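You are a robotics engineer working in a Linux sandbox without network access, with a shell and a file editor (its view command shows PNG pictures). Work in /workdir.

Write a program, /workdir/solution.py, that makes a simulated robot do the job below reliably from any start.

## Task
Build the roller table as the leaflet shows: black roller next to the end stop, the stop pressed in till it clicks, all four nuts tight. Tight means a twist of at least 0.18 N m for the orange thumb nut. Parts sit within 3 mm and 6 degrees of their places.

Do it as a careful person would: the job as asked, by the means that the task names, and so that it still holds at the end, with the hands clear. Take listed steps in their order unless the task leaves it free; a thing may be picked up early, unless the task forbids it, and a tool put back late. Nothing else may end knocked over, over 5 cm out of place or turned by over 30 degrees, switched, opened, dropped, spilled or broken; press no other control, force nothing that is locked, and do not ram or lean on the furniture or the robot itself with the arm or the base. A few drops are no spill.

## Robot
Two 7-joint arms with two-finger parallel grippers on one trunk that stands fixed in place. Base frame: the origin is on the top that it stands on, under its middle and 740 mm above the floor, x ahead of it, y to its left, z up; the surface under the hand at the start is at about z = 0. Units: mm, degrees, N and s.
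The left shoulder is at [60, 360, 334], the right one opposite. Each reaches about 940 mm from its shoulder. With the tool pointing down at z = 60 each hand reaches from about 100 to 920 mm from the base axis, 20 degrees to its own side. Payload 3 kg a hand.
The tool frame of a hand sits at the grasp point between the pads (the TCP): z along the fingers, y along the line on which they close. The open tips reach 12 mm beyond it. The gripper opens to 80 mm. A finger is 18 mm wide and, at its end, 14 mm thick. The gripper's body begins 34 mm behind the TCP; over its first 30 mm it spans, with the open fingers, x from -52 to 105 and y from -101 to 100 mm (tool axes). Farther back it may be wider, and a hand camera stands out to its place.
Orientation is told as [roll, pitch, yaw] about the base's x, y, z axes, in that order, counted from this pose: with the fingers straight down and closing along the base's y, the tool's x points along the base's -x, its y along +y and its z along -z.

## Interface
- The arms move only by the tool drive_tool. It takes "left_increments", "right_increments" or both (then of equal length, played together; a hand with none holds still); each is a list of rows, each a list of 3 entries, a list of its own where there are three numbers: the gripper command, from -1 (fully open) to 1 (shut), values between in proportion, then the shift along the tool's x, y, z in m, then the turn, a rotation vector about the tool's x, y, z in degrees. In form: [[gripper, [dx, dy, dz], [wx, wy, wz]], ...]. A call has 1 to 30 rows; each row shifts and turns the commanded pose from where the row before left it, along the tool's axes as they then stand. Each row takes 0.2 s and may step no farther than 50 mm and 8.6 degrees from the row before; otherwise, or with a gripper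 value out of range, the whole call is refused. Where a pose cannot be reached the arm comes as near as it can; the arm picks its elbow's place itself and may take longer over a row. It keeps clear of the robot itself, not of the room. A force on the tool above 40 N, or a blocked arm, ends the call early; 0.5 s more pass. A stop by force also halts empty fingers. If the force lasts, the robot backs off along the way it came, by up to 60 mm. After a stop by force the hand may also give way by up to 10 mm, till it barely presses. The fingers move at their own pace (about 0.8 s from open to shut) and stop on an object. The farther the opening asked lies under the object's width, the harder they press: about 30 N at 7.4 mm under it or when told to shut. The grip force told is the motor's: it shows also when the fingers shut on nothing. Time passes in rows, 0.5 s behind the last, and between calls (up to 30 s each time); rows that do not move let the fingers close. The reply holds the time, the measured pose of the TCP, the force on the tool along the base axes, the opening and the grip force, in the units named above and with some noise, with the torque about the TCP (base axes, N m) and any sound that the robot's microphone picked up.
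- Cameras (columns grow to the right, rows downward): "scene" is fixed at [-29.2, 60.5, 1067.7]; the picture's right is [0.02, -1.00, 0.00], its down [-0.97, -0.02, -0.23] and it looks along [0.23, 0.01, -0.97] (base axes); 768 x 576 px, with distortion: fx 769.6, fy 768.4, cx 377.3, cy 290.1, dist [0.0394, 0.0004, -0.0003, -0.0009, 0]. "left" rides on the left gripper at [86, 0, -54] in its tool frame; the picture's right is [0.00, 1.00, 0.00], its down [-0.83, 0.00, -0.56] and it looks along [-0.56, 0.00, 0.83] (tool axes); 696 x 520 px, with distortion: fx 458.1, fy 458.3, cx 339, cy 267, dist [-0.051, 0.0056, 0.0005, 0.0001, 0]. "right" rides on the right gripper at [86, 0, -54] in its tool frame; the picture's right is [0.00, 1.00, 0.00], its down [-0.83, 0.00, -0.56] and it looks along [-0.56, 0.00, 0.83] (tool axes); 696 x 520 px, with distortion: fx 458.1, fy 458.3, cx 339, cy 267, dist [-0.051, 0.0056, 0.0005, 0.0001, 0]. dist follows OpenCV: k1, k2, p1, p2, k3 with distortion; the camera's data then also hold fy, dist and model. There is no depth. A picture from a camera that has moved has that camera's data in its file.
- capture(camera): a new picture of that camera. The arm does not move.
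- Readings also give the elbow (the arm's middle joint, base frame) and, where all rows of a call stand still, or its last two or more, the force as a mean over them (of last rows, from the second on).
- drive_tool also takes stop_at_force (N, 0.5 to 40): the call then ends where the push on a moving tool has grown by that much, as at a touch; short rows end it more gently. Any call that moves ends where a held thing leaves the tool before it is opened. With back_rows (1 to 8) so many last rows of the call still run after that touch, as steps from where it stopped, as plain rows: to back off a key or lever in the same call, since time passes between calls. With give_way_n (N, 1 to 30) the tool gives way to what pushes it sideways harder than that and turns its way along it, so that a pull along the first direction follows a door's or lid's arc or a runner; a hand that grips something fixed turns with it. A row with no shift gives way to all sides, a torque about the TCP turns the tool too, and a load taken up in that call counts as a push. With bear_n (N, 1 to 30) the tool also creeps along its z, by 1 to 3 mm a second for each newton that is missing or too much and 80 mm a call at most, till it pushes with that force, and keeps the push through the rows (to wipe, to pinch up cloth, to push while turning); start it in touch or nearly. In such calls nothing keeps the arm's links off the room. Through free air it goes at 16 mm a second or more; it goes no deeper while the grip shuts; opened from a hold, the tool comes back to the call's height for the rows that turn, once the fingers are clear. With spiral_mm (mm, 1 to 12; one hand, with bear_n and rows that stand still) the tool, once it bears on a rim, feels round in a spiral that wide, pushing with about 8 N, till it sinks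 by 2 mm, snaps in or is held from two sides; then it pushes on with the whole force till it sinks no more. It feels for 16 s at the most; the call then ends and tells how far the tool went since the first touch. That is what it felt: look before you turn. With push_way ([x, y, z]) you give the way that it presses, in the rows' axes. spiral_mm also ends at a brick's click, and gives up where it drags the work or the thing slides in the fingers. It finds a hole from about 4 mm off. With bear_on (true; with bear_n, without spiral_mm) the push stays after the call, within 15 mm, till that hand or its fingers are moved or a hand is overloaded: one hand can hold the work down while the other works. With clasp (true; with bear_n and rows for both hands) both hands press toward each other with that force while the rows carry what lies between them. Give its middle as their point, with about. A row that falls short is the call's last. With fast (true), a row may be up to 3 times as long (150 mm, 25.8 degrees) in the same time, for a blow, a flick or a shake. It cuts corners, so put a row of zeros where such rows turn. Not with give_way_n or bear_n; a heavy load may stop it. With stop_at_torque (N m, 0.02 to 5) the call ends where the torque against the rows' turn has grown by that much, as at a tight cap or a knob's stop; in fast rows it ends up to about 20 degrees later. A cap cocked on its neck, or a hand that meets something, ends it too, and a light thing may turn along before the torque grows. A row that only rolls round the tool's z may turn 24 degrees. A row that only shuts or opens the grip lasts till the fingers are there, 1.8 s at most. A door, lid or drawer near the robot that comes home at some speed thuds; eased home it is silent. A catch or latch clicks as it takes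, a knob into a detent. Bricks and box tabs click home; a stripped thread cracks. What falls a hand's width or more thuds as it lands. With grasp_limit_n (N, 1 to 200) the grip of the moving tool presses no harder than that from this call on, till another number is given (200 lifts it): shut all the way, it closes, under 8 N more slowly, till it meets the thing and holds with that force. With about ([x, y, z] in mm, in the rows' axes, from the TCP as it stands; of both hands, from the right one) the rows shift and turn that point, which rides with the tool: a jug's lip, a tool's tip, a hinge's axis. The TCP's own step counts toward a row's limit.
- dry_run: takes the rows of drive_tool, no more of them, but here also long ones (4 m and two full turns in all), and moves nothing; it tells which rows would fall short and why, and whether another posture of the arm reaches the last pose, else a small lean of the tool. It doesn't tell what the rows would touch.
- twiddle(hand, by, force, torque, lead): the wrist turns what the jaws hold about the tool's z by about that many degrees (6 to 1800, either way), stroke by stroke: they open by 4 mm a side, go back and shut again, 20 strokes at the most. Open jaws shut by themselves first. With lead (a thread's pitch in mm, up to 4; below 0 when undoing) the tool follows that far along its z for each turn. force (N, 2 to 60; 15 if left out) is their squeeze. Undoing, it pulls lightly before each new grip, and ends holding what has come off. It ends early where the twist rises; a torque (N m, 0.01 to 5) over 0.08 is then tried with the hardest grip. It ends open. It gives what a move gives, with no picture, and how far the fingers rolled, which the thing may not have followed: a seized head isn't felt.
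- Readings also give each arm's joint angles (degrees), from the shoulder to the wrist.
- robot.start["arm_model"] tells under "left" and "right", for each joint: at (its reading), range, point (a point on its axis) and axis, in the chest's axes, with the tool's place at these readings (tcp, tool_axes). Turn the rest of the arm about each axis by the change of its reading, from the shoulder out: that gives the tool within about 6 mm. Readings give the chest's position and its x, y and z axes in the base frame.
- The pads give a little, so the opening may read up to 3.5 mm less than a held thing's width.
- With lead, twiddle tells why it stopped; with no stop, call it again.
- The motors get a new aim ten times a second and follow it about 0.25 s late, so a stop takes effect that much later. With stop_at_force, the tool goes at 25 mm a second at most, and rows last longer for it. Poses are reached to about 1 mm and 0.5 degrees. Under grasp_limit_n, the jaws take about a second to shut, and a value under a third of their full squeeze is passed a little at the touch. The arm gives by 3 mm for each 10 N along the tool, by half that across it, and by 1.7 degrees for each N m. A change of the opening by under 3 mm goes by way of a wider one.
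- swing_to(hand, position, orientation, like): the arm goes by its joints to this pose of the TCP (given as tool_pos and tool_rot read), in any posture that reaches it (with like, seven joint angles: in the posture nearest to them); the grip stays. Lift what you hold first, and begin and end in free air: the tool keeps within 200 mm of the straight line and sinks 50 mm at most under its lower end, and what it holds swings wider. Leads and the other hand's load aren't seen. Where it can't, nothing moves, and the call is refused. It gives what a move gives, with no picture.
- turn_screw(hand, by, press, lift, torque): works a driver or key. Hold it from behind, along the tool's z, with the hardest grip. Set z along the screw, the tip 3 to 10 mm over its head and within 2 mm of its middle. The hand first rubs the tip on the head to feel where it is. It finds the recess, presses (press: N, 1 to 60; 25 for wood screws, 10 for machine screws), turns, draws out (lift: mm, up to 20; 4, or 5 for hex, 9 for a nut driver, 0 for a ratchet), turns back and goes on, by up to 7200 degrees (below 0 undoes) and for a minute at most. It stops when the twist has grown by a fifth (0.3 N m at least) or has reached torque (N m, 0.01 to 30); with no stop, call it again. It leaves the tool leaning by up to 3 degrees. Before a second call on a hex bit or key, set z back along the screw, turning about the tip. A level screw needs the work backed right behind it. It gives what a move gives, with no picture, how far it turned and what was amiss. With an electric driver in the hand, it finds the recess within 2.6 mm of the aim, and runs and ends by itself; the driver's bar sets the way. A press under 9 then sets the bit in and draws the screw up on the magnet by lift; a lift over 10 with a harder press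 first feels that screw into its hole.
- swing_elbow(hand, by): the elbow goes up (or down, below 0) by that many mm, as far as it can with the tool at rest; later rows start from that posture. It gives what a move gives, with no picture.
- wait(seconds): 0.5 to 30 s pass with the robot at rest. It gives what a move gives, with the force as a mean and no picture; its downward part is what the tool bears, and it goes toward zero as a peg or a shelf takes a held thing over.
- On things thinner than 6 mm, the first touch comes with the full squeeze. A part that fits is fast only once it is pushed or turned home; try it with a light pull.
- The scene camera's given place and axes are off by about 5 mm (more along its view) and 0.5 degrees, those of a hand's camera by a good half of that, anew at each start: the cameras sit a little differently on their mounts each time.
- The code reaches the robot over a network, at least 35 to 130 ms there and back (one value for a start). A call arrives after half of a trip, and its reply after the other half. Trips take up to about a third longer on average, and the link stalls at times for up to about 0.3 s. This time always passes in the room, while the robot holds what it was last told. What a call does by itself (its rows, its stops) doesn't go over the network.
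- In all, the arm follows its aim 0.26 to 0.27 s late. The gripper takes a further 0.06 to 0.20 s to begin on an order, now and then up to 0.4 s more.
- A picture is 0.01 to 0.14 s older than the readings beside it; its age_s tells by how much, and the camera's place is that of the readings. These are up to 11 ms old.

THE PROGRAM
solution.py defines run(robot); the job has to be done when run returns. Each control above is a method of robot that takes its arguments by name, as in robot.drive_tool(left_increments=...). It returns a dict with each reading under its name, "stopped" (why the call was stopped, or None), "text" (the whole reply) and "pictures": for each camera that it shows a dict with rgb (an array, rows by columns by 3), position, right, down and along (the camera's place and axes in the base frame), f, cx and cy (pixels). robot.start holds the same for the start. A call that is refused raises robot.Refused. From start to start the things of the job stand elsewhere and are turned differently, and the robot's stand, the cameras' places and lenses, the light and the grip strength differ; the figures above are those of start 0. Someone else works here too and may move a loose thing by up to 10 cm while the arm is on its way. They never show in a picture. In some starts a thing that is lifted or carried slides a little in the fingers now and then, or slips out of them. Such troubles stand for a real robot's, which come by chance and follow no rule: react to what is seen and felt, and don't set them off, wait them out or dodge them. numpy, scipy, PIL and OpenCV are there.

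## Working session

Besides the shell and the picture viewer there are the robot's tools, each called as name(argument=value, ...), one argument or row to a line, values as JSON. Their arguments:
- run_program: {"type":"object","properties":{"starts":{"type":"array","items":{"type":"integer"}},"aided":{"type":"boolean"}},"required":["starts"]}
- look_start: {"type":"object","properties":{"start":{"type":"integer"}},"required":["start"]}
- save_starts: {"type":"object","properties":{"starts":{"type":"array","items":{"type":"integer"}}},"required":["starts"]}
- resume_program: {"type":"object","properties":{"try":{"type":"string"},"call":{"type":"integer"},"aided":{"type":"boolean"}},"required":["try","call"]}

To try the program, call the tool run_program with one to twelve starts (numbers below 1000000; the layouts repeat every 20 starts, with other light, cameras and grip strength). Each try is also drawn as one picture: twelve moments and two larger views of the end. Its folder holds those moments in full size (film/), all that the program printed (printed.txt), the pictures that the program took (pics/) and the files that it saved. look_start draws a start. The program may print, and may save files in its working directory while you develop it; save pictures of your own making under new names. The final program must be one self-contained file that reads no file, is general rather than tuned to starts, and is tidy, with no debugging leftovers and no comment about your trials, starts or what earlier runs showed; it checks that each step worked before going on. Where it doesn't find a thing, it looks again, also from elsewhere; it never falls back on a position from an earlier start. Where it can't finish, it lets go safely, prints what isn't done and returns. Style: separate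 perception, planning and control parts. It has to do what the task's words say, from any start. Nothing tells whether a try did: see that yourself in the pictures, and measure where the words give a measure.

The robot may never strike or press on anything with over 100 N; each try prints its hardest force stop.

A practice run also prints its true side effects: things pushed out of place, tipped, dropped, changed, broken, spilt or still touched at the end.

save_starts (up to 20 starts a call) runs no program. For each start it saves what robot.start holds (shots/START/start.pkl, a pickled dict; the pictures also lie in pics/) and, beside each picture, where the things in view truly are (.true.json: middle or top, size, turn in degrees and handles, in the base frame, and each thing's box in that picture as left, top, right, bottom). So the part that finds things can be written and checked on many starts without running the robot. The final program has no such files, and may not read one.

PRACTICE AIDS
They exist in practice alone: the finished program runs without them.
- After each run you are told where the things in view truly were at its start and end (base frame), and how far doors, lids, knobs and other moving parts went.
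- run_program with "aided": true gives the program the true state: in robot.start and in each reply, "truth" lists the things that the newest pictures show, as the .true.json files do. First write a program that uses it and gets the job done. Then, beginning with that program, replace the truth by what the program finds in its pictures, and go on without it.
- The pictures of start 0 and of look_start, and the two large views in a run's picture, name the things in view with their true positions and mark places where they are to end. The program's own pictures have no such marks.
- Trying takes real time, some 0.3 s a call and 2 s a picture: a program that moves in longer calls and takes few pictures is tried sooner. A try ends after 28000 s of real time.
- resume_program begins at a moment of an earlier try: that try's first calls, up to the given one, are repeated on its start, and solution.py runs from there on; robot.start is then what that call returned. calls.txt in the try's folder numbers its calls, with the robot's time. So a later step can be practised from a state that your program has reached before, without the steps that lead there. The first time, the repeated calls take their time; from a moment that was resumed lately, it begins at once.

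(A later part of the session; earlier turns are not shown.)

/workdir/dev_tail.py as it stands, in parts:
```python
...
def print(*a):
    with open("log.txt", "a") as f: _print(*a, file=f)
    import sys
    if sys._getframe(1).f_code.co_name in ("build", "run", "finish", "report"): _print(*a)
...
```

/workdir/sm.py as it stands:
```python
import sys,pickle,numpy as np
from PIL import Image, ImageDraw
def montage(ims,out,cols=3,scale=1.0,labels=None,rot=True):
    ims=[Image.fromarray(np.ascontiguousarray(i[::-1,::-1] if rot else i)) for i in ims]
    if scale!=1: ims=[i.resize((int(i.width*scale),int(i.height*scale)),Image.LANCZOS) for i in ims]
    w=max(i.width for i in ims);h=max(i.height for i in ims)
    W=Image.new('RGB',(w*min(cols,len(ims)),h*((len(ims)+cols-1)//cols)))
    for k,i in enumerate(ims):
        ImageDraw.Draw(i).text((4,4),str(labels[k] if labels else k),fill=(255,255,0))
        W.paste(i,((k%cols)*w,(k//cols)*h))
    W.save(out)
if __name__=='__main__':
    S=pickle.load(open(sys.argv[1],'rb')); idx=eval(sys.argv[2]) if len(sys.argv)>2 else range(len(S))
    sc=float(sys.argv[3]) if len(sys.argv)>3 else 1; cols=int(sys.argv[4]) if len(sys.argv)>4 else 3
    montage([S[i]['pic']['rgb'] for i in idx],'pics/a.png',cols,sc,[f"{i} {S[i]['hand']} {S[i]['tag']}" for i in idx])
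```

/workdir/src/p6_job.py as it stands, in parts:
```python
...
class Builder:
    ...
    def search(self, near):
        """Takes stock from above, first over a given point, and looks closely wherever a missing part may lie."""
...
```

```bash
cd /workdir; sed -n 321,620p src/p3_see.py; cat dev_tail.py mkdev.sh
```

```text
def roller_seeds(view, height):
    """Places where two edges run side by side, a roller's width apart, between two ends."""
    seeds = []
    for yaw in range(0, 180, 9):
        grid, (across, along) = ground_edges(view, height, yaw)
        sides = ndimage.uniform_filter1d(ndimage.maximum_filter1d(across, 3, axis=0), 29, axis=1)
        ends = ndimage.uniform_filter1d(ndimage.maximum_filter1d(along, 3, axis=1), 11, axis=0)
        sides = np.minimum(np.roll(sides, 7, axis=0), np.roll(sides, -7, axis=0))
        ends = np.minimum(np.roll(ends, 17, axis=1), np.roll(ends, -17, axis=1))
        seeds += strongest(np.sqrt(np.maximum(sides * ends, 0)), grid, yaw, 9)
    return distinct(seeds, 14, 40)


def confirmed(shape, result, views, others, support=0.55):
    """Tells whether a fit's edges and the paint inside them bear it out."""
    vivid = 0.35 if result.support > 0.65 else 1.0      # within clear edges, glare may pale the paint
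    shares = [paint_share(Thing(shape, result.place), view, others, vivid) for view in views]
    shares = [share for share in shares if share is not None]
    return result.count >= 25 and result.support > support and bool(shares) and np.mean(shares) > 0.5


def level_spread(shape, shift, yaw):
    """The spread of a fit in which a part stays level; a long part's heading is the better known."""
    return shift, shift, 0, 0, 0, yaw * {NUT: 0, RAIL: 0.27}.get(shape, 1)


def find_parts(view, shape, others):
    """All parts of one shape that the view shows in good order on a board, apart from the known other things."""
    if shape in ROLLERS:
        seeds = roller_seeds(view, 19)
    else:
        patches = blobs(view, shape.paint, BOARD_TOP + 1.3 * shape.rest, 150, 2500 if shape is NUT else 12000)
        seeds = [box_round(points)[0] for points in patches]
    found = []
    for seed in seeds:
        seed, known = raised(seed, BOARD_TOP + shape.rest - seed[2, 3]), [*others, *found]
        if view.shows(seed[None, :3, 3], known)[0] and clearance(seed[None, :3, 3], known) > 8:
            guesses = [seed @ spin(Z, yaw) for yaw in range(0, 180, 15 if shape is STOP else 180)]
            result = best_fit(shape, guesses, [view], level_spread(shape, 8, 8), known)
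            if confirmed(shape, result, [view], known) and clearance(result.place[None, :3, 3], known) > 8:
                found.append(Thing(shape, result.place))
    return found


def lookalike(view, place, others):
    """Tells whether a seeming roller is but the leaflet's print, or a known thing that runs the same way."""
    behind, shown = view.ground(view.project(apply(place, np.outer(range(-30, 31, 5), X))), 15), True
    for thing in others:
        if thing.shape in (LEAFLET, FOOT) or abs(thing.place[:3, 0] @ place[:3, 0]) > 0.85:
            shown &= view.shows(behind, [thing], -5 if thing.shape in ROLLERS else 0.9)
    return np.mean(shown) < 0.35


def suspects(view, shape, others):
    """Rough poses, the likeliest first, at which a view from above may show a part that is not yet known."""
    if shape not in ROLLERS:
        patches = blobs(view, shape.paint, 20, 90, 12000, others)
        patches += [np.vstack(patches)] if patches and shape is RAIL else []
        size = {NUT: 28, STOP: 55, RAIL: 245}[shape]
        rated = [(1 - abs(np.log(length / size)), seed) for seed, length in map(box_round, patches)]
        return distinct([seed for seed in rated if seed[0] > (0.8 if shape is RAIL else 0.3)], 25, 3)
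    rated = []
    for height in (19, 50):
        for seed in roller_seeds(view, height):
            result = fit(shape, raised(seed, height), [view], (7, 5, 14, 0, 20, 6))
            if not lookalike(view, result.place, others):
                rated.append((result.score * (paint_share(Thing(shape, result.place), view) or 0), result.place))
    return distinct([seed for seed in rated if seed[0] > 0.25], 25, 2)


# The rolls, pitches and yaws in which a fallen part is looked for, and the leeway round each of them.
TUMBLES = {NUT: ([0], range(10, 180, 20), range(0, 360, 24), (12, 12, 0)),
           STOP: (range(0, 180, 30), (-25, 0, 25, 90), range(0, 180, 20), (15, 13, 10)),
           RAIL: (range(0, 180, 30), range(-16, 17, 4), (-4, 0, 4), (15, 2.5, 2.5)),
           **dict.fromkeys(ROLLERS, ([0], range(-48, 49, 16), range(-24, 25, 12), (0, 9, 7)))}


def find_stray(shape, seed, views, others):
    """The part that lies, turned in any way, along the first view's sight to a rough pose; or None.

    The first view helps to measure it only where there are too few others.
    """
    *angles, swing = TUMBLES[shape]
    eye, views = views[0].place[:3, 3], views[len(views) > 3:]
    sight, seed = (eye - seed[:3, 3]) / (eye[2] - seed[2, 3]), at(*seed[:3, 3], yaw_of(seed))
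    turns = [spin(Z, yaw) @ spin(Y, pitch) @ spin(X, roll) for roll, pitch, yaw in itertools.product(*angles)]
    places = [pose((height - seed[2, 3]) * sight) @ seed @ turned for height in range(6, 80, 7) for turned in turns]
    body = np.vstack([apply(place, 0.85 * shape.skin[::2, 0]) for place in places])
    merit = -len(views) * (gaps_from(body, others) < -4).reshape(len(places), -1).mean(1)
    for view in views:
        painted = has_paint(view.colours(view.project(body).reshape(len(places), -1, 2)), shape.paint)
        merit += ((painted - 0.6) * view.shows(body, others).reshape(len(places), -1)).mean(1)
    places, spread = [places[i] for i in np.argsort(-merit)[:160]], np.r_[25 if shape is RAIL else 7, 7, 7, swing]

    def sunk(place):
        return max(0, -1.5 - gaps_from(apply(place, shape.skin[:, 0]), others).min())

    for free, keep, weight in (((1, 1, 1, 0, 0, 0), 50, 0.01), ((0, 0, 0, 1, 1, 1), 30, 0.02), (1 / 3, 8, 0.04)):
        rough = [coarse_fit(shape, place, views, spread * free, others, 40) for place in places]
        places = [place for place, _ in sorted(rough, key=lambda result: weight * sunk(result[0]) - result[1])[:keep]]
    places = [fit(shape, place, views, spread / 3, others).place for place in places]
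    fits = [fit(shape, place, views, spread / 5, others) for place in places]
    best = max(fits, key=lambda result: (result.score - 0.25 - 0.05 * sunk(result.place)) * result.count)
    apart = sunk(best.place) <= 3 and clearance(best.place[None, :3, 3], others) > 2
    if not (apart and confirmed(shape, best, views, others, 0.6)):
        return None
    turns = shape.likes if shape.round is None else [spin(shape.round, angle) for angle in range(360)]
    place = max((best.place @ turned for turned in turns), key=lambda place: place[2, 2] - abs(place[2, 1]))
    level = fit(shape, at(*place[:3, 3], yaw_of(place)), views, (1, 1, 1, 0, 0, 0.5), others)
    return Thing(shape, level.place if place[2, 2] > 0.98 and level.score > best.score - 0.03 else place, True)


def find_frame(view, others=()):
    """The frame's pose, searched for round every green patch that could be its socket."""
    fits = [best_fit(FRAME, [at(*points.mean(0)[:2], 0, yaw) @ pose(-SOCKET_X * X) for yaw in range(0, 360, 6)],
                     [view], (12, 14, 0, 0, 0, 3), others, least=150)
            for points in blobs(view, "green", 36, 300, 6000)]
    fits = [fit(FRAME, f.place, [view], (3, 3, 5, 0, 0, 0.5), others) for f in fits if f.count > 100]
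    best = max(fits, key=lambda f: f.support * f.count, default=None)
    return at(*best.place[:2, 3], 0, yaw_of(best.place)) if best and best.support > 0.5 else None


def find_leaflet(views, others, known=None):
    """The leaflet, searched for along the longest straight edges on the table and where it was seen before."""
    seeds = []
    for view, yaw in itertools.product(views, range(-135, -44, 3)):
        grid, (across, _) = ground_edges(view, 4, yaw, 3.0)
        seeds += strongest(ndimage.uniform_filter1d(ndimage.maximum_filter1d(across, 2, axis=0), 70, axis=1),
                           grid, yaw, (7, 70))
    seeds = [seed for seed in seeds if clearance(raised(seed[1], 10)[None, :3, 3], others) > 30]
    guesses = [place @ pose(slide * X) for place in distinct(seeds, 50, 14) for slide in range(-180, 181, 60)]
    places = [best_fit(LEAFLET, guesses, views, (32, 8, 0, 0, 0, 3), others, least=90).place] if guesses else []
    fits = [fit(LEAFLET, place @ pose(columns * COLUMN * X), views, (10, 5, 0, 0, 0, 1.5), others)
            for place in places + ([known.place] if known else []) for columns in range(-2, 3)]
    best = max(fits, key=lambda result: (result.score - 0.4) * result.count, default=None)
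    return Thing(LEAFLET, best.place) if best and best.count > 90 and best.support > 0.5 else known


def gaps_from(points, things):
    """Each point's distance from the table and the things."""
    return np.min([points[:, 2], *(thing.shape.gaps(apply(inv(thing.place), points)) for thing in things)], axis=0)


def clearance(points, things):
    """The least distance of any of the points from any of the things."""
    return min((thing.shape.gaps(apply(inv(thing.place), points)).min() for thing in things), default=np.inf)


def find_in_hand(view, shape, gripped):
    """The held part's pose in the tool's axes; the farther it seems to have slid, the plainer that must be."""
    guess = view.tool @ gripped
    pitch = 0.6 if shape is RAIL else 2.2
    spread = np.array((1.6, 0.6, 1.2, 0, pitch, 0.3))
    starts = [nudged(guess, (x, 0, z, 0, 2 * pitch * k, 0))
              for x in (0, -3, 3) for z in (0, 2, -2, -4, -6) for k in (0, -1, 1, -2, 2)]
    rough = sorted((coarse_fit(shape, start, [view], spread) for start in starts), key=lambda result: -result[1])
    fits = [fit(shape, place, [view], spread / 2) for place, _ in rough[:10]]
    fits += [fit(shape, guess, [view], spread), fit(shape, guess, [view], spread * (1, 1, 0, 0, 0, 1))]
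    best = max(fits, key=lambda f: f.score - 0.03 * norm(change_between(guess, f.place) * (0.5, 0, 1, 0, 1 / pitch, 0)))
    place = inv(view.tool) @ best.place if best.support > 0.4 else gripped
    return plainest(place, gripped, view.camera.mount[:3, 3]) if shape is NUT else place


def plainest(place, gripped, eye):
    """One view hardly tells how far off a small part is: on that sight, it has slid down or kept its height."""
    sight, change = apply(inv(gripped), eye), change_between(gripped, place)
    slid, beside = (change[:3] - sight * change[axis] / sight[axis] for axis in (0, 2))
    return nudged(gripped, np.r_[slid if slid[2] < -0.7 else beside, change[3:]])


class Scene:
    """What stands where, as last seen."""

    def __init__(self, shoulders):
        self.posts = [Thing(STAND, np.eye(4)), *(Thing(FOOT, at(x, y, 0)) for x, y, _ in shoulders)]
        self.frame = self.leaflet = None
        self.seats = [Seat(shape, place) for shape, place in STEPS]
        self.loose = []
        self.fixtures = [Thing(BOUNDS, np.eye(4))]      # also the boards, and what holds the parts on them
        self.spots = []         # parts as they could be set down

    @property
    def built(self):
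        return [seat.part for seat in self.seats if seat.part]

    def next_seat(self):
        return next((seat for seat in self.seats if not (seat.part and seat.fast)), None)

    def things(self, without=None):
        everything = (*self.posts, self.frame, self.leaflet, *self.built, *self.loose)
        return [thing for thing in everything if thing and thing is not without]

    @contextlib.contextmanager
    def lacking(self, part):
        """The scene as it will be once a loose part has been taken up."""
        self.loose.remove(part)
        yield
        self.loose.append(part)

    def parts(self, shape):
        return [part for part in self.loose if part.shape is shape]

    def missing(self):
        """The kinds of part of which fewer are known than the open seats need."""
        needed = [seat.shape for seat in self.seats if not seat.part]
        return [shape for shape in dict.fromkeys(needed) if len(self.parts(shape)) < needed.count(shape)]

    def add_parts(self, view):
        """Notes the parts that a view shows as they were laid out, and what they lie on."""
        for shape in sorted(self.missing(), key=lambda shape: shape in ROLLERS):
            for part in find_parts(view, shape, self.things()):
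                self.loose.append(part)
                foot = raised(part.place, -shape.rest)
                if shape is RAIL:
                    self.add_board(foot if foot[0, 1] > 0 else foot @ spin(Z, 180))
                elif shape is not NUT:
                    self.fixtures.append(Thing(POCKET if shape is STOP else CRADLE, foot))
                    self.spots += [Thing(kind, part.place) for kind in ROLLERS if shape in ROLLERS]

    def add_board(self, strip):
        """Notes a board by the strip along its far edge on which a rail lies, and the room there and beyond it."""
        self.fixtures.append(Thing(BOARD, strip @ pose(-RAIL_ON_BOARD * Y)))
        for line in (strip, strip @ at(0, 75, -BOARD_TOP), strip @ at(0, 150, -BOARD_TOP)):
            self.spots.append(Thing(RAIL, raised(line, RAIL.rest)))
            self.spots += [Thing(NUT, line @ at(x, 0, NUT.rest)) for x in range(-80, 81, 40)]
            self.spots += [Thing(STOP, line @ at(x, 0, STOP.rest, yaw)) for x in (-80, 80) for yaw in (0, 90)]

    def free_spots(self, part):
        """Free places in which a part would lie still, the nearest first."""
        spots = [spot.place for spot in self.spots
                 if spot.shape is part.shape and clearance(spot.points, self.things(part)) > 10]
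        return sorted(spots, key=lambda spot: norm(spot[:3, 3] - part.middle))

    def take_stock(self, view):
        """Follows the frame in a view from above, and forgets the parts that are no longer where they were."""
        if not self.track_frame(view):
            place = find_frame(view)
            if place is not None:
                self.move_frame(place)
        seat = self.next_seat()
        if seat.hand and view.shows(Thing(seat.shape, self.frame.place @ seat.place).points, self.posts).all():
            self.check_seat(seat, view)
        for part in [part for part in self.loose if view.shows(part.points, self.posts).all()]:
            self.refit(part, view, 2)

    def note_upside_down(self, seat):
        """Counts the part in a seat as a loose one that has to be turned over."""
        self.loose.append(Thing(seat.shape, seat.part.place @ spin(Y, 180), astray=True, sided=True))
        seat.part = seat.hand = None

    def move_frame(self, place):
        shift = place @ inv(self.frame.place)
        for thing in (self.frame, *self.built):
            thing.place = shift @ thing.place

    def track_frame(self, view, *in_front):
        """Follows the frame where it has moved a little; tells whether it was found."""
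        for spread, least in (((2.5, 2.5, 0, 0, 0, 0.8), 10), ((8, 8, 0, 0, 0, 3), 30)):
            result = fit(FRAME, self.frame.place, [view], spread, [*self.built, *in_front])
            if result.count >= least and result.support > 0.55:
                self.move_frame(result.place)
                return True
        return False

    def refit(self, part, view, shift):
        """Measures a loose part anew, unless it is hidden; forgets it, and tells so, if it is not there."""
        shape, others = part.shape, self.things(part)
        result = fit(shape, part.place, [view], level_spread(shape, shift, shift) if part.level else (1, 1, 1, 0, 0, 0),
                     others)
        if result.crosswise > 0.2 and confirmed(shape, result, [view], others, 0.45 if part.astray else 0.55):
            part.place = result.place
        elif result.count >= 25:
            self.loose.remove(part)
        return part in self.loose

    def shows(self, part, view, *in_front):
        """Tells whether the view shows a part close to its place in the frame."""
        others = [thing for thing in (self.frame, *self.built, *in_front) if thing is not part]
        result = fit(part.shape, part.place, [view], (2.5, 2.5, 0, 0, 0, 0.6 * (part.shape is RAIL)), others)
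        close = norm(change_between(part.place, result.place)) < (4.5 if part.shape is NUT else 3)
        return close and confirmed(part.shape, result, [view], others, 0.4)

    def check_seat(self, seat, view):
        """Notes, and tells, whether the view shows a part in the seat."""
        seat.part, heights = None, (THREAD, THREAD / 2, 0) if seat.shape is NUT else (0,)
        parts = (Thing(seat.shape, raised(self.frame.place @ seat.place, height)) for height in heights)
        seat.part = next((part for part in parts if self.shows(part, view)), None)
        return seat.part is not None


# ---- development log (not part of the final program)
import pickle as _pk, time as _tm
np.set_printoptions(precision=2, suppress=True, linewidth=200)
_N = [0]; _META = []; _B = []; _print = print
def print(*a):
    with open("log.txt", "a") as f: _print(*a, file=f)
    import sys
    if sys._getframe(1).f_code.co_name in ("build", "run", "finish", "report"): _print(*a)
def _r(a, n=1): return np.round(np.asarray(a, float), n).tolist()
class _Spy:
    def __init__(s, robot): s._r = robot; s.start = robot.start; s.Refused = robot.Refused
    def __getattr__(s, name):
        f = getattr(s._r, name)
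        def g(**kw):
            _N[0] += 1
            try: l = f(**kw)
            except s.Refused as e: print(f'#{_N[0]} {name} REFUSED', e); raise
            if name == 'capture': s.truth = l.get('truth'); return l
            if name == 'dry_run': print(f'#{_N[0]} dry', l['text'][:200]); return l
            h = kw.get('hand') or ('left' if 'left_increments' in kw else 'right' if 'right_increments' in kw else s.h); s.h = h
            extra = [x for x in l['text'].split('\n') if not x.startswith(('left_', 'right_', 'chest', 'clock', 'head pan', 'left joints', 'right joints', 'stops so far', 'stopped in')) and 'joints allow' not in x]
            opt = {k: v for k, v in kw.items() if not k.endswith('increments') and k not in ('hand', 'position', 'orientation', 'like', 'push_way', 'seconds')}
            print(f"#{_N[0]} {l['clock']} {name[:5]} {h[0]}{len(kw.get(h + '_increments', []))}", opt or '', l[h + '_tool_pos'], l[h + '_tool_rot'], 'F', l[h + '_ft_force'], 'T', l[h + '_ft_torque'][2],
                  'gap', l[h + '_finger_gap'], 'q', _r(np.array(l[h + '_joint angles'])[[2, 3, 6]], 0), (l['stopped'] or '').replace('stopped in ', '').replace(' hand', '').replace('the force on the tool changed by as much as was asked', 'touch').split(';')[0][:90], extra or '')
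            return l
        return g
_look = Arm.look
def _look2(self):
    v = _look(self); sc = _B[0].scene
    _META.append(dict(n=_N[0], side=self.side, tool=v.tool, gap=self.gap, mount=self.camera.mount, grey=self.camera.grey, truth=getattr(self.link.robot, 'truth', None),
                      load=self.load and (self.load.shape.name, self.load.place), things=[(t.shape.name, t.place) for t in sc.things()], built=len(sc.built)))
    _pk.dump(_META, open('meta.pkl', 'wb')); print(f'#{_N[0]} look'); return v
Arm.look = _look2
_fit = fit
def fit(shape, guess, views, spread, others=()):
    import sys
    r = _fit(shape, guess, views, spread, others); who = sys._getframe(1).f_code.co_name
    if who in ('track_frame', 'refit', 'shows'): print('   fit', who, shape.name, _r(change_between(guess, r.place), 2), round(r.support, 2), r.count)
    return r
_fih = find_in_hand
def find_in_hand(view, shape, gripped):
    load = Thing(shape, gripped); p = _fih(view, shape, gripped); r = _fit(load.shape, view.tool @ p, [view], (.1, .1, .1, 0, .1, 0))
    print('   fit find_in_hand', load.shape.name, _r(change_between(load.place, p), 2), round(r.score, 2), r.count); return p
_fs = find_stray
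def find_stray(shape, seed, *a):
    p = _fs(shape, seed, *a); print('   stray', shape.name, _r(seed[:3, 3], 0), '->', p and (_r(p.middle), _r(p.place[2, :3], 2), round(yaw_of(p.place))), len(a[0])); return p
def _wrap(cls, name, after=None):
    f = getattr(cls, name)
    def g(self, *a, **k):
        if after is None: print('==', name, *[x.shape.name for x in a if isinstance(x, Seat)])
        r = f(self, *a, **k)
        if after: after(self, r, *a)
        return r
    setattr(cls, name, g)
for _n in ('build_in', 'recover', 'relay', 'tighten', 'insert', 'put_down', 'press_in', 'inspect', 'topple'): _wrap(Builder, _n)
def _scene(b, *a): print('   scene', *[t.shape.name[:3] + ':%d,%d,%d/%d' % (*np.rint(t.middle), round(yaw_of(t.place))) for t in b.scene.things()[3:] if t not in b.scene.built], [_r(change_between(CAMERA_MOUNT, a.camera.mount), 2) for a in b.arms.values()])
_wrap(Builder, 'survey', _scene); _wrap(Builder, 'search', _scene)
_wrap(Builder, 'first_workable', lambda b, t, ts, *a: print('   plan', t and (ts.index(t), t.side, round(float(t.cost), 1), _r(t.part.middle, 0), _r(t.grip[:3, 3]), _r(Rotation.from_matrix(t.grip[:3, :3] @ DOWN).as_euler('xyz', degrees=True), 0), _r(t.seat[:3, 3], 0), round(np.degrees(np.arccos(min(1, t.seat[2, 2])))), (t.hold.shape.width, t.hold.tips), _r(Rotation.from_matrix(t.grasp[:3, :3] @ DOWN).as_euler('xyz', degrees=True), 0)), len(ts)))
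_wrap(Builder, 'height_over', lambda b, r, *a: print('   height', round(r, 2)))
_wrap(Builder, 'straddle', lambda b, r, *a: print('   straddle', r[0].side, r[2]))
_wrap(Builder, 'start_thread', lambda b, r, *a: print('   held', r))
_init = Builder.__init__
def _init2(self, robot): _init(self, _Spy(robot)); _B.append(self)
Builder.__init__ = _init2
#!/bin/bash
cat src/p*.py dev_tail.py $1 > solution.py; python -m pyflakes solution.py 2>/dev/null | head; python -c "import solution"
```

```bash
cd /workdir; cat lg.sh; ls runs | tail -40; for r in 037_start55 039_start77; do echo $r; grep -n -B6 -A3 -i "40 N\|force on the tool" runs/$r/log.txt | cut -c1-260 | head -40; done
```

```text
#!/bin/bash
# lg.sh run from_call to_call
awk -v a=$2 -v b=$3 '/^#[0-9]+/{n=substr($1,2)+0} n>=a && n<=b' runs/$1/log.txt | sed -e "s/, /,/g; s/{'stop_at_force': \([0-9]*\)}/f\1/; s/ drive / /; s/\.0\([],]\)/\1/g; s/changed by//; s/find_in_hand/hand/; s/track_frame frame/frame/; s/ roller//; s/ (left)//; s/ (right)//" | cut -c1-${4:-200}
033_start51
034_start46
035_start46
036_start46
037_start44
037_start52
037_start53
037_start54
037_start55
037_start56
037_start57
037_start58
037_start59
037_start60
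037_start61
037_start62
038_start63
038_start64
038_start65
038_start66
038_start67
038_start68
038_start69
038_start70
038_start71
038_start72
038_start73
038_start74
039_start75
039_start76
039_start77
039_start78
039_start79
039_start80
039_start81
039_start82
039_start83
039_start84
039_start85
039_start86
037_start55
170-#117 307.4 drive l13  [299.1, 486.5, 79.9] [-0.1, 19.9, -6.4] F [0.5, 0.1, 0.1] T -0.04 gap 41.9 q [-13.0, 167.0, -14.0]  
171-#118 308.4 drive l2  [302.4, 486.6, 77.5] [-0.1, 19.9, -6.4] F [-0.1, -0.1, 1.2] T 0.0 gap 41.9 q [-12.0, 166.0, -14.0]  
172-#119 look
173-   fit refit silver roller [0.12, 0.8, 0.0, -0.0, 0.0, -0.12] 0.88 128
174-#120 312.2 drive l14 {'stop_at_force': 6} [285.7, 488.5, 29.6] [-0.1, 19.9, -6.4] F [-0.2, -0.3, -0.1] T -0.02 gap 41.9 q [-14.0, 167.0, -11.0]  
175-#121 314.2 drive l1  [285.7, 488.6, 29.5] [-0.1, 19.9, -6.1] F [-0.3, 0.1, 0.0] T 0.0 gap 25.4 q [-14.0, 167.0, -11.0]  
176:#122 315.2 drive l4  [285.5, 488.6, 30.9] [-0.1, 19.9, -6.1] F [0.1, 0.1, 0.4] T -0.01 gap 23.6 q [-14.0, 167.0, -11.0] row 2 (left): the force on the tool passed its limit at 40 N (the readings are from after  
177-silver roller: the left hand was stopped on its way
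178-== recover
179-== put_down
039_start77
68-   plan (0, 'right', 4.2, [230.0, -136.0, 21.0], [9.2, 0.0, 8.9], [0.0, -10.0, 0.0], [100.0, 0.0, 41.0], 16, (25, -4.5), [-0.0, -10.0, -180.0]) 88
69-#56 121.5 drive r28  [229.4, -135.2, 78.3] [0.2, -9.7, -179.8] F [0.0, -0.1, -0.3] T 0.0 gap 41.6 q [26.0, 171.0, -153.0]  
70-#57 look
71-   fit refit black roller [0.86, -0.19, -0.0, 0.0, -0.0, 0.01] 0.94 140
72-#58 125.1 drive r14 {'stop_at_force': 6} [221.8, -136.3, 29.4] [-0.2, -10.1, -179.8] F [0.2, -1.3, 0.1] T 0.0 gap 41.6 q [26.0, 170.0, -155.0]  
73-#59 126.6 drive r1  [221.8, -136.3, 29.4] [-0.2, -10.1, -179.8] F [-0.7, -0.5, 0.8] T -0.02 gap 25.6 q [26.0, 170.0, -155.0]  
74:#60 127.5 drive r4  [222.2, -136.3, 29.8] [-0.2, -10.1, -179.8] F [0.5, 0.0, 0.2] T 0.02 gap 24.0 q [26.0, 170.0, -155.0] row 2 (right): the force on the tool passed its limit at 40 N (the readings are from after 
75-black roller: the right hand was stopped on its way
76-== recover
77-== put_down
```

```bash
cd /workdir; cat > v.py <<'E'
import re,glob,collections
rows=[]
for d in sorted(glob.glob('runs/03[789]_start*')):
    L=open(d+'/log.txt').read().split('\n')
    for i,l in enumerate(L):
        if 'fit refit' in l and 'roller' in l and i+3<len(L) and "'stop_at_force': 6" in L[i+1] and re.search(r'drive [lr]1 ',L[i+2]):
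            g=lambda s: float(re.search(r'gap ([\d.]+)',s).group(1)) if 'gap' in s else None
            t=lambda s: float(s.split()[1])
            z=lambda s: re.findall(r'\[([^\]]*)\]',s)
            rows.append((d[5:],g(L[i+2]),g(L[i+3]),round(t(L[i+2])-t(L[i+1]),1),z(L[i+2])[0],z(L[i+2])[1],z(L[i+2])[2],'STOP' if '40 N' in L[i+3] else ''))
print(len(rows))
print(collections.Counter(round(r[1]*2)/2 for r in rows))
print(collections.Counter(r[3] for r in rows))
for r in rows:
    if r[1]>24.6 or r[-1]: print(r)
E
python v.py
```

```text
211
Counter({24.0: 133, 23.5: 59, 25.5: 15, 25.0: 3, 26.0: 1})
Counter({1.2: 76, 1.3: 24, 1.5: 23, 1.7: 20, 1.8: 19, 1.1: 15, 1.0: 15, 1.6: 7, 1.4: 5, 1.9: 4, 0.9: 2, 2.0: 1})
('037_start52', 25.7, 24.2, 1.2, '299.3, 359.3, 30.1', '0.1, 24.7, 13.9', '-0.4, -0.5, -0.3', '')
('037_start54', 25.2, 23.9, 1.0, '229.9, -76.7, 27.8', '0.2, 0.3, 0.1', '0.2, 0.1, -0.4', '')
('037_start55', 25.4, 23.6, 2.0, '285.7, 488.6, 29.5', '-0.1, 19.9, -6.1', '-0.3, 0.1, 0.0', 'STOP')
('037_start56', 25.4, 23.7, 1.7, '221.7, -135.6, 28.4', '-0.2, -10.2, 180.0', '-0.2, -1.4, 0.6', '')
('037_start58', 25.3, 24.2, 1.1, '226.9, -135.4, 29.0', '0.2, -10.1, 179.0', '0.5, 0.7, -0.2', '')
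('037_start60', 25.1, 23.8, 1.2, '222.1, -139.0, 28.8', '-0.1, -10.0, 179.6', '-0.7, -0.5, -0.9', '')
('037_start60', 25.5, 23.8, 1.2, '273.3, 534.8, 29.9', '0.4, 20.0, -0.1', '0.8, -0.4, 0.1', '')
('037_start61', 25.6, 24.1, 1.3, '221.7, -135.8, 28.8', '0.0, -9.8, -179.9', '0.4, 0.7, -0.2', '')
('038_start64', 25.2, 23.8, 1.2, '234.5, -136.0, 29.1', '-0.1, -10.1, 178.2', '-0.6, -0.6, 0.0', '')
('038_start65', 25.3, 23.9, 1.2, '287.3, 473.1, 30.3', '0.2, 20.1, -2.9', '0.8, -0.4, 0.0', '')
('038_start66', 25.6, 23.8, 1.0, '222.0, -135.8, 29.2', '0.1, -10.2, -179.9', '0.2, -0.2, 1.5', '')
('038_start66', 25.3, 23.9, 1.2, '288.6, 478.6, 29.8', '-0.1, 15.1, 2.4', '0.2, -0.1, 0.1', '')
('038_start69', 25.3, 24.3, 1.3, '295.6, 425.0, 29.8', '0.3, 19.7, -2.5', '0.1, -0.9, 1.3', '')
('038_start72', 25.5, 23.9, 1.2, '284.0, 422.4, 29.2', '-0.3, 24.9, 13.7', '-0.5, -0.7, 0.7', '')
('038_start73', 25.8, 24.3, 1.5, '265.3, 475.7, 30.1', '-0.1, 19.9, -0.1', '0.5, 0.2, -0.2', '')
('039_start76', 25.3, 23.9, 1.8, '228.5, -76.3, 29.9', '-0.1, 15.2, 179.9', '1.0, -1.3, 0.6', '')
('039_start77', 25.6, 24.0, 1.5, '221.8, -136.3, 29.4', '-0.2, -10.1, -179.8', '-0.7, -0.5, 0.8', 'STOP')
('039_start77', 25.4, 23.9, 1.1, '277.9, 546.3, 29.1', '0.0, 20.1, -0.8', '0.2, -1.3, -0.1', '')
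('039_start86', 25.6, 24.1, 1.8, '294.3, 350.2, 29.5', '0.1, 19.6, 2.5', '0.8, -0.1, -0.3', '')
```

```bash
cd /workdir; grep -n "does not go in" runs/039_start80/log.txt; n=$(grep -n "does not go in" runs/039_start80/log.txt | head -1 | cut -d: -f1); sed -n "$((n-62)),$((n+2))p" runs/039_start80/log.txt | sed -e "s/, /,/g; s/{'stop_at_force': \([0-9]*\)}/f\1/; s/ drive / /" | cut -c1-190
```

```text
339:nut: the nut does not go in
#183 374.7 r15 f6 [264.3,-236.3,25.9] [0.0,25.1,30.0] F [-0.3,-0.6,-0.1] T 0.01 gap 42.3 q [-15.0,165.0,-5.0]  
#184 376.4 r1  [264.2,-236.3,25.9] [0.0,25.1,30.1] F [0.0,0.0,-0.3] T -0.01 gap 24.1 q [-15.0,166.0,-5.0]  
#185 377.7 r4  [263.2,-235.8,37.1] [0.0,25.1,30.0] F [-0.3,0.0,0.4] T 0.01 gap 24.1 q [-16.0,166.0,-4.0]  
== put_down
#186 379.5 r6  [334.4,-176.7,50.6] [0.0,25.0,29.6] F [0.3,0.2,-0.1] T -0.02 gap 24.1 q [-14.0,151.0,-3.0]  
#187 380.5 r2  [332.2,-178.9,50.7] [0.0,25.0,29.5] F [0.6,0.2,0.6] T 0.0 gap 24.1 q [-14.0,151.0,-3.0]  
#188 look
   fit find_in_hand nut [0.13,-0.03,0.0,0.0,0.47,0.0] 0.52 68
#189 382.0 r2  [331.7,-177.3,32.9] [-0.1,24.5,29.5] F [0.7,-0.3,0.0] T 0.01 gap 24.1 q [-13.0,151.0,-4.0]  
#190 384.0 r13 f3 [330.2,-179.4,25.7] [-0.1,24.5,29.5] F [-0.9,0.3,0.1] T 0.04 gap 24.0 q [-12.0,151.0,-4.0] row 7 (right): touch 
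#191 384.9 r1  [330.2,-179.4,25.6] [-0.1,24.5,29.5] F [-0.6,0.4,-0.5] T 0.03 gap 41.9 q [-12.0,151.0,-4.0]  
#192 387.1 r8  [339.2,-173.1,64.5] [-0.1,24.5,29.5] F [0.5,-0.6,0.2] T 0.0 gap 41.9 q [-14.0,150.0,-1.0]  
#193 dry every row is in reach
   plan (0,'right',1.1,[329.0,-180.0,18.0],[0.0,0.0,4.5],[0.0,0.0,0.0],[80.0,44.0,72.0],0,(25.5,-7.5),[-0.0,-0.0,-135.0]) 14
#194 395.2 r29  [329.5,-180.2,71.8] [-0.2,-0.2,-135.7] F [0.4,-0.3,0.3] T -0.01 gap 41.9 q [9.0,169.0,-190.0]  
#195 look
   fit refit nut [0.05,0.15,-0.0,0.0,-0.0,0.0] 0.81 96
#196 398.7 r14 f6 [329.5,-179.7,21.2] [-0.2,-0.2,-135.7] F [-1.0,0.2,-0.1] T -0.02 gap 41.9 q [0.0,166.0,-187.0]  
#197 400.1 r1  [329.5,-179.7,21.1] [-0.2,-0.2,-135.7] F [0.1,0.4,-0.7] T 0.02 gap 24.9 q [0.0,166.0,-187.0]  
#198 401.5 r4  [329.8,-181.2,33.7] [-0.2,-0.2,-135.7] F [-1.4,0.4,-0.2] T 0.0 gap 24.9 q [1.0,167.0,-188.0]  
== insert
#199 405.0 r14  [339.6,65.8,93.9] [-0.1,-0.1,-135.1] F [0.2,0.8,0.1] T -0.03 gap 24.9 q [14.0,135.0,-162.0]  
#200 look
   fit find_in_hand nut [0.01,-0.21,-0.0,-0.0,1.58,0.0] 0.51 79
   fit track_frame frame [-0.31,0.86,-0.0,0.0,0.0,-0.08] 0.73 93
#201 406.7 r3  [341.3,66.8,89.1] [-0.1,-1.9,-135.2] F [0.2,-0.3,-0.4] T 0.01 gap 24.9 q [14.0,134.0,-162.0]  
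#202 407.7 r2  [341.6,67.0,87.0] [-0.1,-1.9,-135.2] F [0.2,-0.6,-0.3] T 0.03 gap 24.9 q [14.0,134.0,-162.0]  
#203 410.1 r19 f3 [339.9,66.1,78.9] [-0.1,-1.9,-135.2] F [0.0,0.2,0.4] T 0.0 gap 24.9 q [13.0,134.0,-161.0] row 9 (right): touch 
   height 3.82
#204 413.7 r15 {'bear_n': 4} [340.1,65.0,79.2] [-0.4,-1.5,125.0] F [2.3,-0.5,4.9] T 0.02 gap 24.9 q [-1.0,136.0,-72.0]  
#205 416.4 r11 f7 [339.5,64.6,82.3] [-0.4,-1.5,125.0] F [-0.7,0.5,-0.1] T -0.04 gap 24.9 q [-1.0,136.0,-72.0]  
   held False
   height 7.22
#206 417.8 r4  [339.5,64.5,93.7] [-0.4,-1.5,125.0] F [1.0,-0.4,-0.8] T -0.01 gap 24.9 q [-1.0,136.0,-72.0]  
#207 421.9 r17  [341.4,65.8,93.3] [0.1,-1.8,-135.4] F [0.5,0.9,-0.7] T 0.0 gap 24.9 q [16.0,134.0,-161.0]  
#208 look
   fit find_in_hand nut [0.21,-0.12,0.0,-0.0,-1.9,0.0] 0.5 77
   fit track_frame frame [0.0,0.15,0.0,0.0,-0.0,-0.11] 0.74 85
#209 423.5 r3  [341.8,66.1,89.3] [-0.3,1.5,-135.4] F [0.4,0.2,-0.2] T -0.01 gap 24.9 q [15.0,136.0,-159.0]  
#210 424.5 r2  [341.7,66.2,87.3] [-0.3,1.5,-135.4] F [0.5,-0.1,-0.2] T 0.0 gap 24.9 q [15.0,136.0,-159.0]  
#211 427.1 r19 f3 [341.8,66.4,79.2] [0.0,1.9,-134.9] F [-0.3,0.3,1.5] T 0.01 gap 24.9 q [14.0,136.0,-158.0] row 10 (right): touch 
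   height 4.07
#212 430.8 r15 {'bear_n': 4} [342.2,65.7,78.8] [0.1,1.8,124.7] F [1.0,0.5,4.6] T 0.02 gap 24.9 q [-3.0,134.0,-67.0]  
#213 433.5 r11 f7 [341.8,65.4,83.3] [0.2,1.7,124.7] F [-0.1,-0.4,0.6] T 0.02 gap 24.9 q [-3.0,134.0,-67.0]  
   held False
   height 8.17
#214 434.7 r3  [342.4,65.4,92.3] [0.2,1.8,124.7] F [0.0,0.4,0.8] T 0.01 gap 24.9 q [-3.0,135.0,-66.0]  
#215 438.8 r17  [339.9,67.0,93.2] [0.3,1.7,-135.3] F [0.2,-0.9,-0.4] T -0.01 gap 24.9 q [16.0,136.0,-158.0]  
#216 look
   fit find_in_hand nut [0.09,-0.12,-0.0,-0.0,2.2,-0.0] 0.55 79
   fit track_frame frame [-0.06,-0.19,-0.0,0.0,0.0,0.12] 0.72 87
#217 440.5 r3  [340.8,67.4,89.1] [0.2,-2.6,-134.8] F [0.0,-0.7,-0.6] T 0.01 gap 24.9 q [17.0,133.0,-161.0]  
#218 441.4 r2  [341.2,66.2,88.3] [0.2,-2.6,-134.8] F [-1.2,-0.5,-0.5] T 0.0 gap 24.9 q [17.0,133.0,-161.0]  
#219 444.0 r19 f3 [341.3,66.7,78.8] [-0.3,-2.4,-135.3] F [-0.6,-1.0,0.7] T -0.02 gap 24.9 q [17.0,133.0,-160.0] row 10 (right): touch 
   height 3.73
#220 451.9 r5 {'bear_n': 4,'spiral_mm': 3.5} [340.5,70.4,78.8] [0.3,-2.6,-134.3] F [-0.1,0.4,1.1] T -0.01 gap 24.9 q [17.0,132.0,-160.0] row 5 (right): it sank and bears again,or is held fro
   height 3.73
#221 455.5 r15 {'bear_n': 4} [341.8,69.4,79.2] [0.2,-2.6,125.5] F [2.2,-1.0,5.2] T 0.04 gap 24.9 q [4.0,135.0,-72.0]  
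#222 458.2 r11 f7 [341.1,69.5,82.4] [0.3,-2.6,125.7] F [0.7,0.6,-0.6] T 0.01 gap 24.9 q [4.0,135.0,-72.0]  
   held False
   height 7.33
#223 459.7 r4  [340.3,69.2,93.3] [0.3,-2.6,125.7] F [-0.5,0.5,0.0] T 0.02 gap 24.9 q [4.0,135.0,-72.0]  
nut: the nut does not go in
== recover
== put_down
```

```bash
cd /workdir; cat > v.py <<'E'
import re,glob,collections
c=collections.defaultdict(list)
for d in sorted(glob.glob('runs/03[789]_start*')):
    L=open(d+'/log.txt').read().split('\n')
    for i,l in enumerate(L):
        if 'fit refit' in l and i+3<len(L) and "'stop_at_force': 6" in L[i+1] and re.search(r'drive [lr]1 ',L[i+2]):
            c[l.split('[')[0].replace('fit refit','').strip()].append(float(re.search(r'gap ([\d.]+)',L[i+2]).group(1)))
for k,v in c.items(): print(k,sorted(collections.Counter(round(x*5)/5 for x in v).items()))
E
python v.py
```

```text
end stop [(11.2, 5), (11.4, 6), (11.6, 15), (11.8, 2), (12.0, 2), (45.4, 1)]
black roller [(23.4, 1), (23.6, 10), (23.8, 6), (24.0, 14), (24.2, 1), (25.2, 3), (25.4, 1), (25.6, 3)]
silver roller [(23.4, 6), (23.6, 42), (23.8, 37), (24.0, 69), (24.2, 6), (25.2, 5), (25.4, 2), (25.6, 4), (25.8, 1)]
rail [(16.8, 7), (17.0, 11), (17.2, 33), (17.4, 1), (17.6, 14)]
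nut [(23.2, 7), (23.4, 4), (23.6, 25), (23.8, 10), (24.0, 34), (24.2, 20), (24.4, 42), (24.6, 10), (24.8, 38), (25.0, 19), (25.2, 46), (25.4, 9), (25.6, 14), (25.8, 1)]
```

```bash
cd /workdir; cat dv.py | head -60; ls runs/039_start80/pics | sed -n 1,200p | grep png | tr '\n' ' '; sed -n 339,400p runs/039_start80/log.txt | sed -e "s/, /,/g; s/{'stop_at_force': \([0-9]*\)}/f\1/; s/ drive / /" | cut -c1-170
```

```text
"""dev helpers: load the parts as one module, and make views from saved shots"""
import glob,pickle,sys
import numpy as np
np.set_printoptions(precision=2,suppress=True,linewidth=200)
src=''.join(open(f).read() for f in sorted(glob.glob('/workdir/src/p*.py')))
open('/tmp/sol_dev.py','w').write(src); sys.path.insert(0,'/tmp')
from sol_dev import *
from sm import montage
def views(path,cams=None):
    S=pickle.load(open(path,'rb')); cams=cams or {'left':Camera(),'right':Camera()}; V=[]
    for s in S:
        v=View(s['pic'],cams[s['hand']],pose(*s['pose']),s['gap']); v.rgb=s['pic']['rgb']; v.tag=s['tag']; v.hand=s['hand']; v.truth=s.get('truth'); V.append(v)
    return V,cams
def draw(v,things,others=(),scale=1.5,crop=False):
    im=cv2.resize(np.clip(v.image,0,255).astype(np.uint8),None,fx=scale,fy=scale,interpolation=cv2.INTER_CUBIC); A=[]
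    for t in things:
        P,_=t.shape.outline(apply(inv(t.place),v.place[:3,3])); P=apply(t.place,P); P=P[v.shows(P,[o for o in others if o is not t])]
        for p in (v.project(P)+0.5)*scale-0.5:
            x,y=np.round(p).astype(int); im[y:y+1+(scale<3),x:x+1+(scale<3)]=(0,255,255); A.append((x,y))
    if crop and A:
        a=np.maximum(np.min(A,0)-25,0);b=np.max(A,0)+25; im=im[a[1]:b[1],a[0]:b[0]]
    return im
import json,os
from PIL import Image
SH={s.name:s for s in (FRAME,STOP,RAIL,NUT,BLACK,SILVER,LEAFLET)}; SH['post']=FOOT
def metas(run):
    M=pickle.load(open(f'/workdir/runs/{run}/meta.pkl','rb')); F=sorted((f for f in glob.glob(f'/workdir/runs/{run}/pics/*.png') if '/000_' not in f),key=lambda f:int(os.path.basename(f).split('_')[0]))
    for m,f in zip(M,F): m['file']=f[:-4]
    return M
def rview(run,m):
    if isinstance(m,int): m=[x for x in metas(run) if x['n']>=m][0]
    f=m['file']
    pic=json.load(open(f+'.json')); pic['rgb']=np.array(Image.open(f+'.png').convert('RGB'))
    c=Camera(); c.mount=m['mount']; c.grey=m['grey']; v=View(pic,c,m['tool'],m['gap']); v.m=m; v.rgb=pic['rgb']
    v.things=[Thing(SH[n],p) for n,p in m['things'] if n!='post']; v.frame=next((t for t in v.things if t.shape is FRAME),None)
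    v.load=m['load'] and Thing(SH[m['load'][0]],m['load'][1]); v.carried=v.load and Thing(v.load.shape,v.tool@v.load.place)
    return v
def save(ims,path,cols=2):
    h=max(i.shape[0] for i in ims); w=max(i.shape[1] for i in ims); rows=-(-len(ims)//cols); o=np.zeros((rows*h,cols*w,3),np.uint8)
    for k,i in enumerate(ims): o[k//cols*h:k//cols*h+i.shape[0],k%cols*w:k%cols*w+i.shape[1]]=i
    Image.fromarray(o).save(path)
def builder(run,n):
    """a Builder with the scene as it was at a look"""
    v=rview(run,n); s=int(run.split('start')[1])%20
    class R: start=pickle.load(open(f'/workdir/shots/{s}/start.pkl','rb'))
    b=Builder(R); sc=b.scene; T=v.things; sc.frame=T[0]; sc.leaflet=T[1]; k=v.m['built']
    for seat,t in zip(sc.seats,T[2:2+k]): seat.part=t; seat.fast=True
    sc.loose=T[2+k:]; return b,v
000_left.png 000_right.png 000_scene.png 006_left.png 010_left.png 014_left.png 017_left.png 020_left.png 022_left.png 029_right.png 032_right.png 036_right.png 039_right.png 042_right.png 044_right.png 048_right.png 054_right.png 066_right.png 071_right.png 077_right.png 086_right.png 094_left.png 100_left.png 107_left.png 111_left.png 117_left.png 124_left.png 127_left.png 133_left.png 140_left.png 143_left.png 149_left.png 156_left.png 159_left.png 165_left.png 173_left.png 177_left.png 184_left.png 190_left.png 197_right.png 203_right.png 210_right.png 215_right.png 221_right.png 229_right.png 234_right.png 243_right.png 252_right.png 262_right.png 270_right.png 272_right.png 275_right.png 277_right.png 279_right.png 283_right.png 288_right.png 298_right.png 301_right.png 350_right.png 355_right.png 363_right.png 369_right.png 377_right.png 381_right.png 436_right.png 441_right.png 449_right.png 455_right.png 463_right.png 466_right.png 524_right.png 529_right.png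 537_right.png 542_right.png 552_right.png 556_right.png nut: the nut does not go in
== recover
== put_down
#224 465.0 r23  [330.6,-179.1,45.5] [0.2,-2.6,-135.4] F [1.1,0.2,-0.4] T 0.02 gap 24.9 q [-3.0,166.0,-190.0]  
#225 look
   fit find_in_hand nut [0.13,-0.09,0.0,0.0,1.45,0.0] 0.57 79
#226 466.4 r2  [330.2,-179.4,28.2] [0.1,-1.7,-135.5] F [0.7,-0.1,0.2] T 0.05 gap 24.9 q [-2.0,165.0,-190.0]  
#227 468.4 r13 f3 [328.7,-180.1,21.1] [0.1,-1.7,-135.5] F [-0.1,-1.0,0.4] T 0.0 gap 24.9 q [-1.0,165.0,-190.0] row 7 (right): touch 
#228 469.6 r1  [328.6,-180.2,21.0] [0.1,-1.7,-135.5] F [1.2,0.4,0.1] T 0.02 gap 42.4 q [-1.0,165.0,-190.0]  
#229 471.8 r8  [328.6,-179.6,63.1] [0.1,-1.7,-135.5] F [-0.6,0.1,0.3] T 0.0 gap 42.4 q [-2.0,168.0,-189.0]  
#230 478.9 r30  [349.2,-170.9,341.6] [0.2,34.3,0.0] F [-0.4,-0.2,0.3] T 0.04 gap 80.4 q [-1.0,133.0,22.0]  
#231 479.8 r2  [349.4,-170.9,341.3] [0.4,34.4,0.3] F [0.0,-0.8,-1.3] T 0.01 gap 80.4 q [-1.0,133.0,22.0]  
#232 look
   fit track_frame frame [4.61,-0.6,0.0,0.0,-0.0,0.25] 0.52 121
   fit track_frame frame [8.57,2.07,0.0,0.0,-0.0,-0.8] 0.7 156
   fit refit nut [-1.73,-1.8,-0.0,0.0,0.0,0.0] 0.85 92
   fit refit nut [-2.36,-1.21,-0.0,0.0,0.0,0.0] 0.95 94
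   fit refit nut [-2.5,-0.35,-0.0,0.0,0.0,0.0] 0.85 93
== inspect
#233 482.6 r9  [366.4,-179.7,147.3] [0.1,34.0,-0.1] F [0.3,-0.5,0.1] T -0.02 gap 80.4 q [-1.0,142.0,14.0]  
#234 look
#235 486.2 r15  [335.4,-200.6,150.3] [0.1,25.0,-69.7] F [0.0,-0.9,-0.3] T 0.03 gap 80.4 q [0.0,168.0,53.0]  
#236 487.2 r2  [334.9,-198.5,151.0] [0.1,25.0,-70.2] F [-0.3,-0.2,0.4] T 0.02 gap 80.4 q [1.0,168.0,54.0]  
#237 look
#238 490.5 r13  [324.3,-179.4,153.9] [0.0,15.2,-0.2] F [0.7,-0.8,-0.1] T -0.03 gap 80.4 q [6.0,161.0,21.0]  
#239 look
#240 494.6 r17  [327.5,-182.0,155.0] [-0.1,15.0,69.9] F [0.0,0.2,-0.1] T 0.01 gap 80.4 q [7.0,162.0,-26.0]  
#241 look
   stray nut [327.0,-180.0,20.0] -> ([328.2,-180.7,16.8],[-0.0,-0.0,1.0],-2) 5
   scene fra:299,138,0/-91 lea:417,256,0/-93 nut:206,-236,18/45 nut:206,-291,18/67 nut:262,-291,18/90 nut:328,-181,17/-2 [[-2.17,-0.73,1.94,-0.51,-0.08,-0.06],[-1.31,-1.3
== build_in nut
#242 dry every row is in reach
   plan (0,'right',1.1,[328.0,-181.0,17.0],[0.0,0.0,4.5],[0.0,0.0,0.0],[80.0,44.0,72.0],0,(25.5,-7.5),[-0.0,-0.0,-137.0]) 14
#243 511.7 r26  [326.8,-181.1,70.2] [0.2,-0.1,-136.8] F [0.6,-0.6,0.2] T 0.02 gap 42.0 q [-3.0,169.0,-189.0]  
#244 look
   fit refit nut [-0.67,-0.94,-0.0,-0.0,0.0,0.0] 0.87 95
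#245 515.0 r13 f6 [328.3,-183.2,21.2] [0.2,-0.1,-136.8] F [-0.6,0.6,-0.2] T 0.01 gap 42.0 q [-1.0,166.0,-190.0]  
#246 516.2 r1  [328.3,-183.2,21.2] [0.2,-0.1,-136.8] F [-0.6,0.2,0.1] T 0.04 gap 25.7 q [-1.0,166.0,-190.0]  
#247 517.3 r3  [327.6,-182.1,32.8] [0.2,-0.1,-136.8] F [-0.1,-0.4,0.5] T 0.02 gap 25.7 q [-1.0,167.0,-189.0]  
== insert
#248 520.4 r12  [341.1,57.4,95.9] [-0.2,0.1,-136.0] F [0.3,0.1,0.6] T 0.03 gap 25.7 q [9.0,137.0,-164.0]  
#249 look
   fit find_in_hand nut [1.14,-0.01,0.0,0.0,-2.09,0.0] 0.57 78
   fit track_frame frame [1.27,-2.07,-0.0,-0.0,0.0,0.72] 0.91 64
#250 522.1 r3  [340.0,55.6,90.6] [-0.2,1.9,-135.2] F [0.0,0.1,1.0] T 0.01 gap 25.7 q [8.0,138.0,-164.0]  
#251 523.0 r2  [340.0,56.7,88.5] [-0.2,1.9,-135.2] F [0.3,0.3,-0.7] T 0.01 gap 25.7 q [8.0,138.0,-164.0]  
#252 524.8 r19 f3 [342.1,57.6,84.3] [-0.2,1.9,-135.2] F [-0.1,-0.4,-0.7] T 0.02 gap 25.7 q [8.0,138.0,-163.0] row 6 (right): touch 
   height 7.93
#253 530.2 r5 {'bear_n': 4,'spiral_mm': 3.5} [339.5,55.2,81.0] [0.0,1.6,-135.2] F [-0.8,0.3,0.4] T 0.01 gap 25.6 q [9.0,138.0,-163.0] row 5 (right): it sank and bears aga
   height 4.63
#254 533.8 r15 {'bear_n': 4} [339.8,57.3,80.7] [-0.1,1.5,124.8] F [-1.1,5.8,7.6] T 0.02 gap 25.6 q [-8.0,136.0,-70.0]  
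#255 534.8 r10 f7 [339.8,57.4,80.7] [-0.1,1.6,124.8] F [0.4,0.8,1.3] T -0.01 gap 25.6 q [-8.0,136.0,-70.0] row 2 (right): touch 
   held True
#256 536.0 r1  [339.7,57.3,80.6] [-0.1,1.6,124.8] F [-0.3,0.4,0.1] T 0.03 gap 33.6 q [-8.0,136.0,-70.0]  
#257 538.1 r8  [339.4,58.4,123.5] [-0.1,1.5,124.8] F [1.0,0.2,0.3] T 0.0 gap 33.6 q [-8.0,137.0,-69.0]  
#258 look
   fit track_frame frame [0.22,-0.33,0.0,-0.0,-0.0,-0.06] 0.95 155
   fit shows nut [-0.24,0.34,-0.0,-0.0,0.0,-0.0] 0.86 95
== tighten nut
#259 dry every row is in reach
#260 543.7 r21  [340.0,56.3,116.2] [0.2,0.2,-107.9] F [0.0,0.1,0.5] T 0.01 gap 33.6 q [11.0,137.0,-192.0]  
#261 look
```

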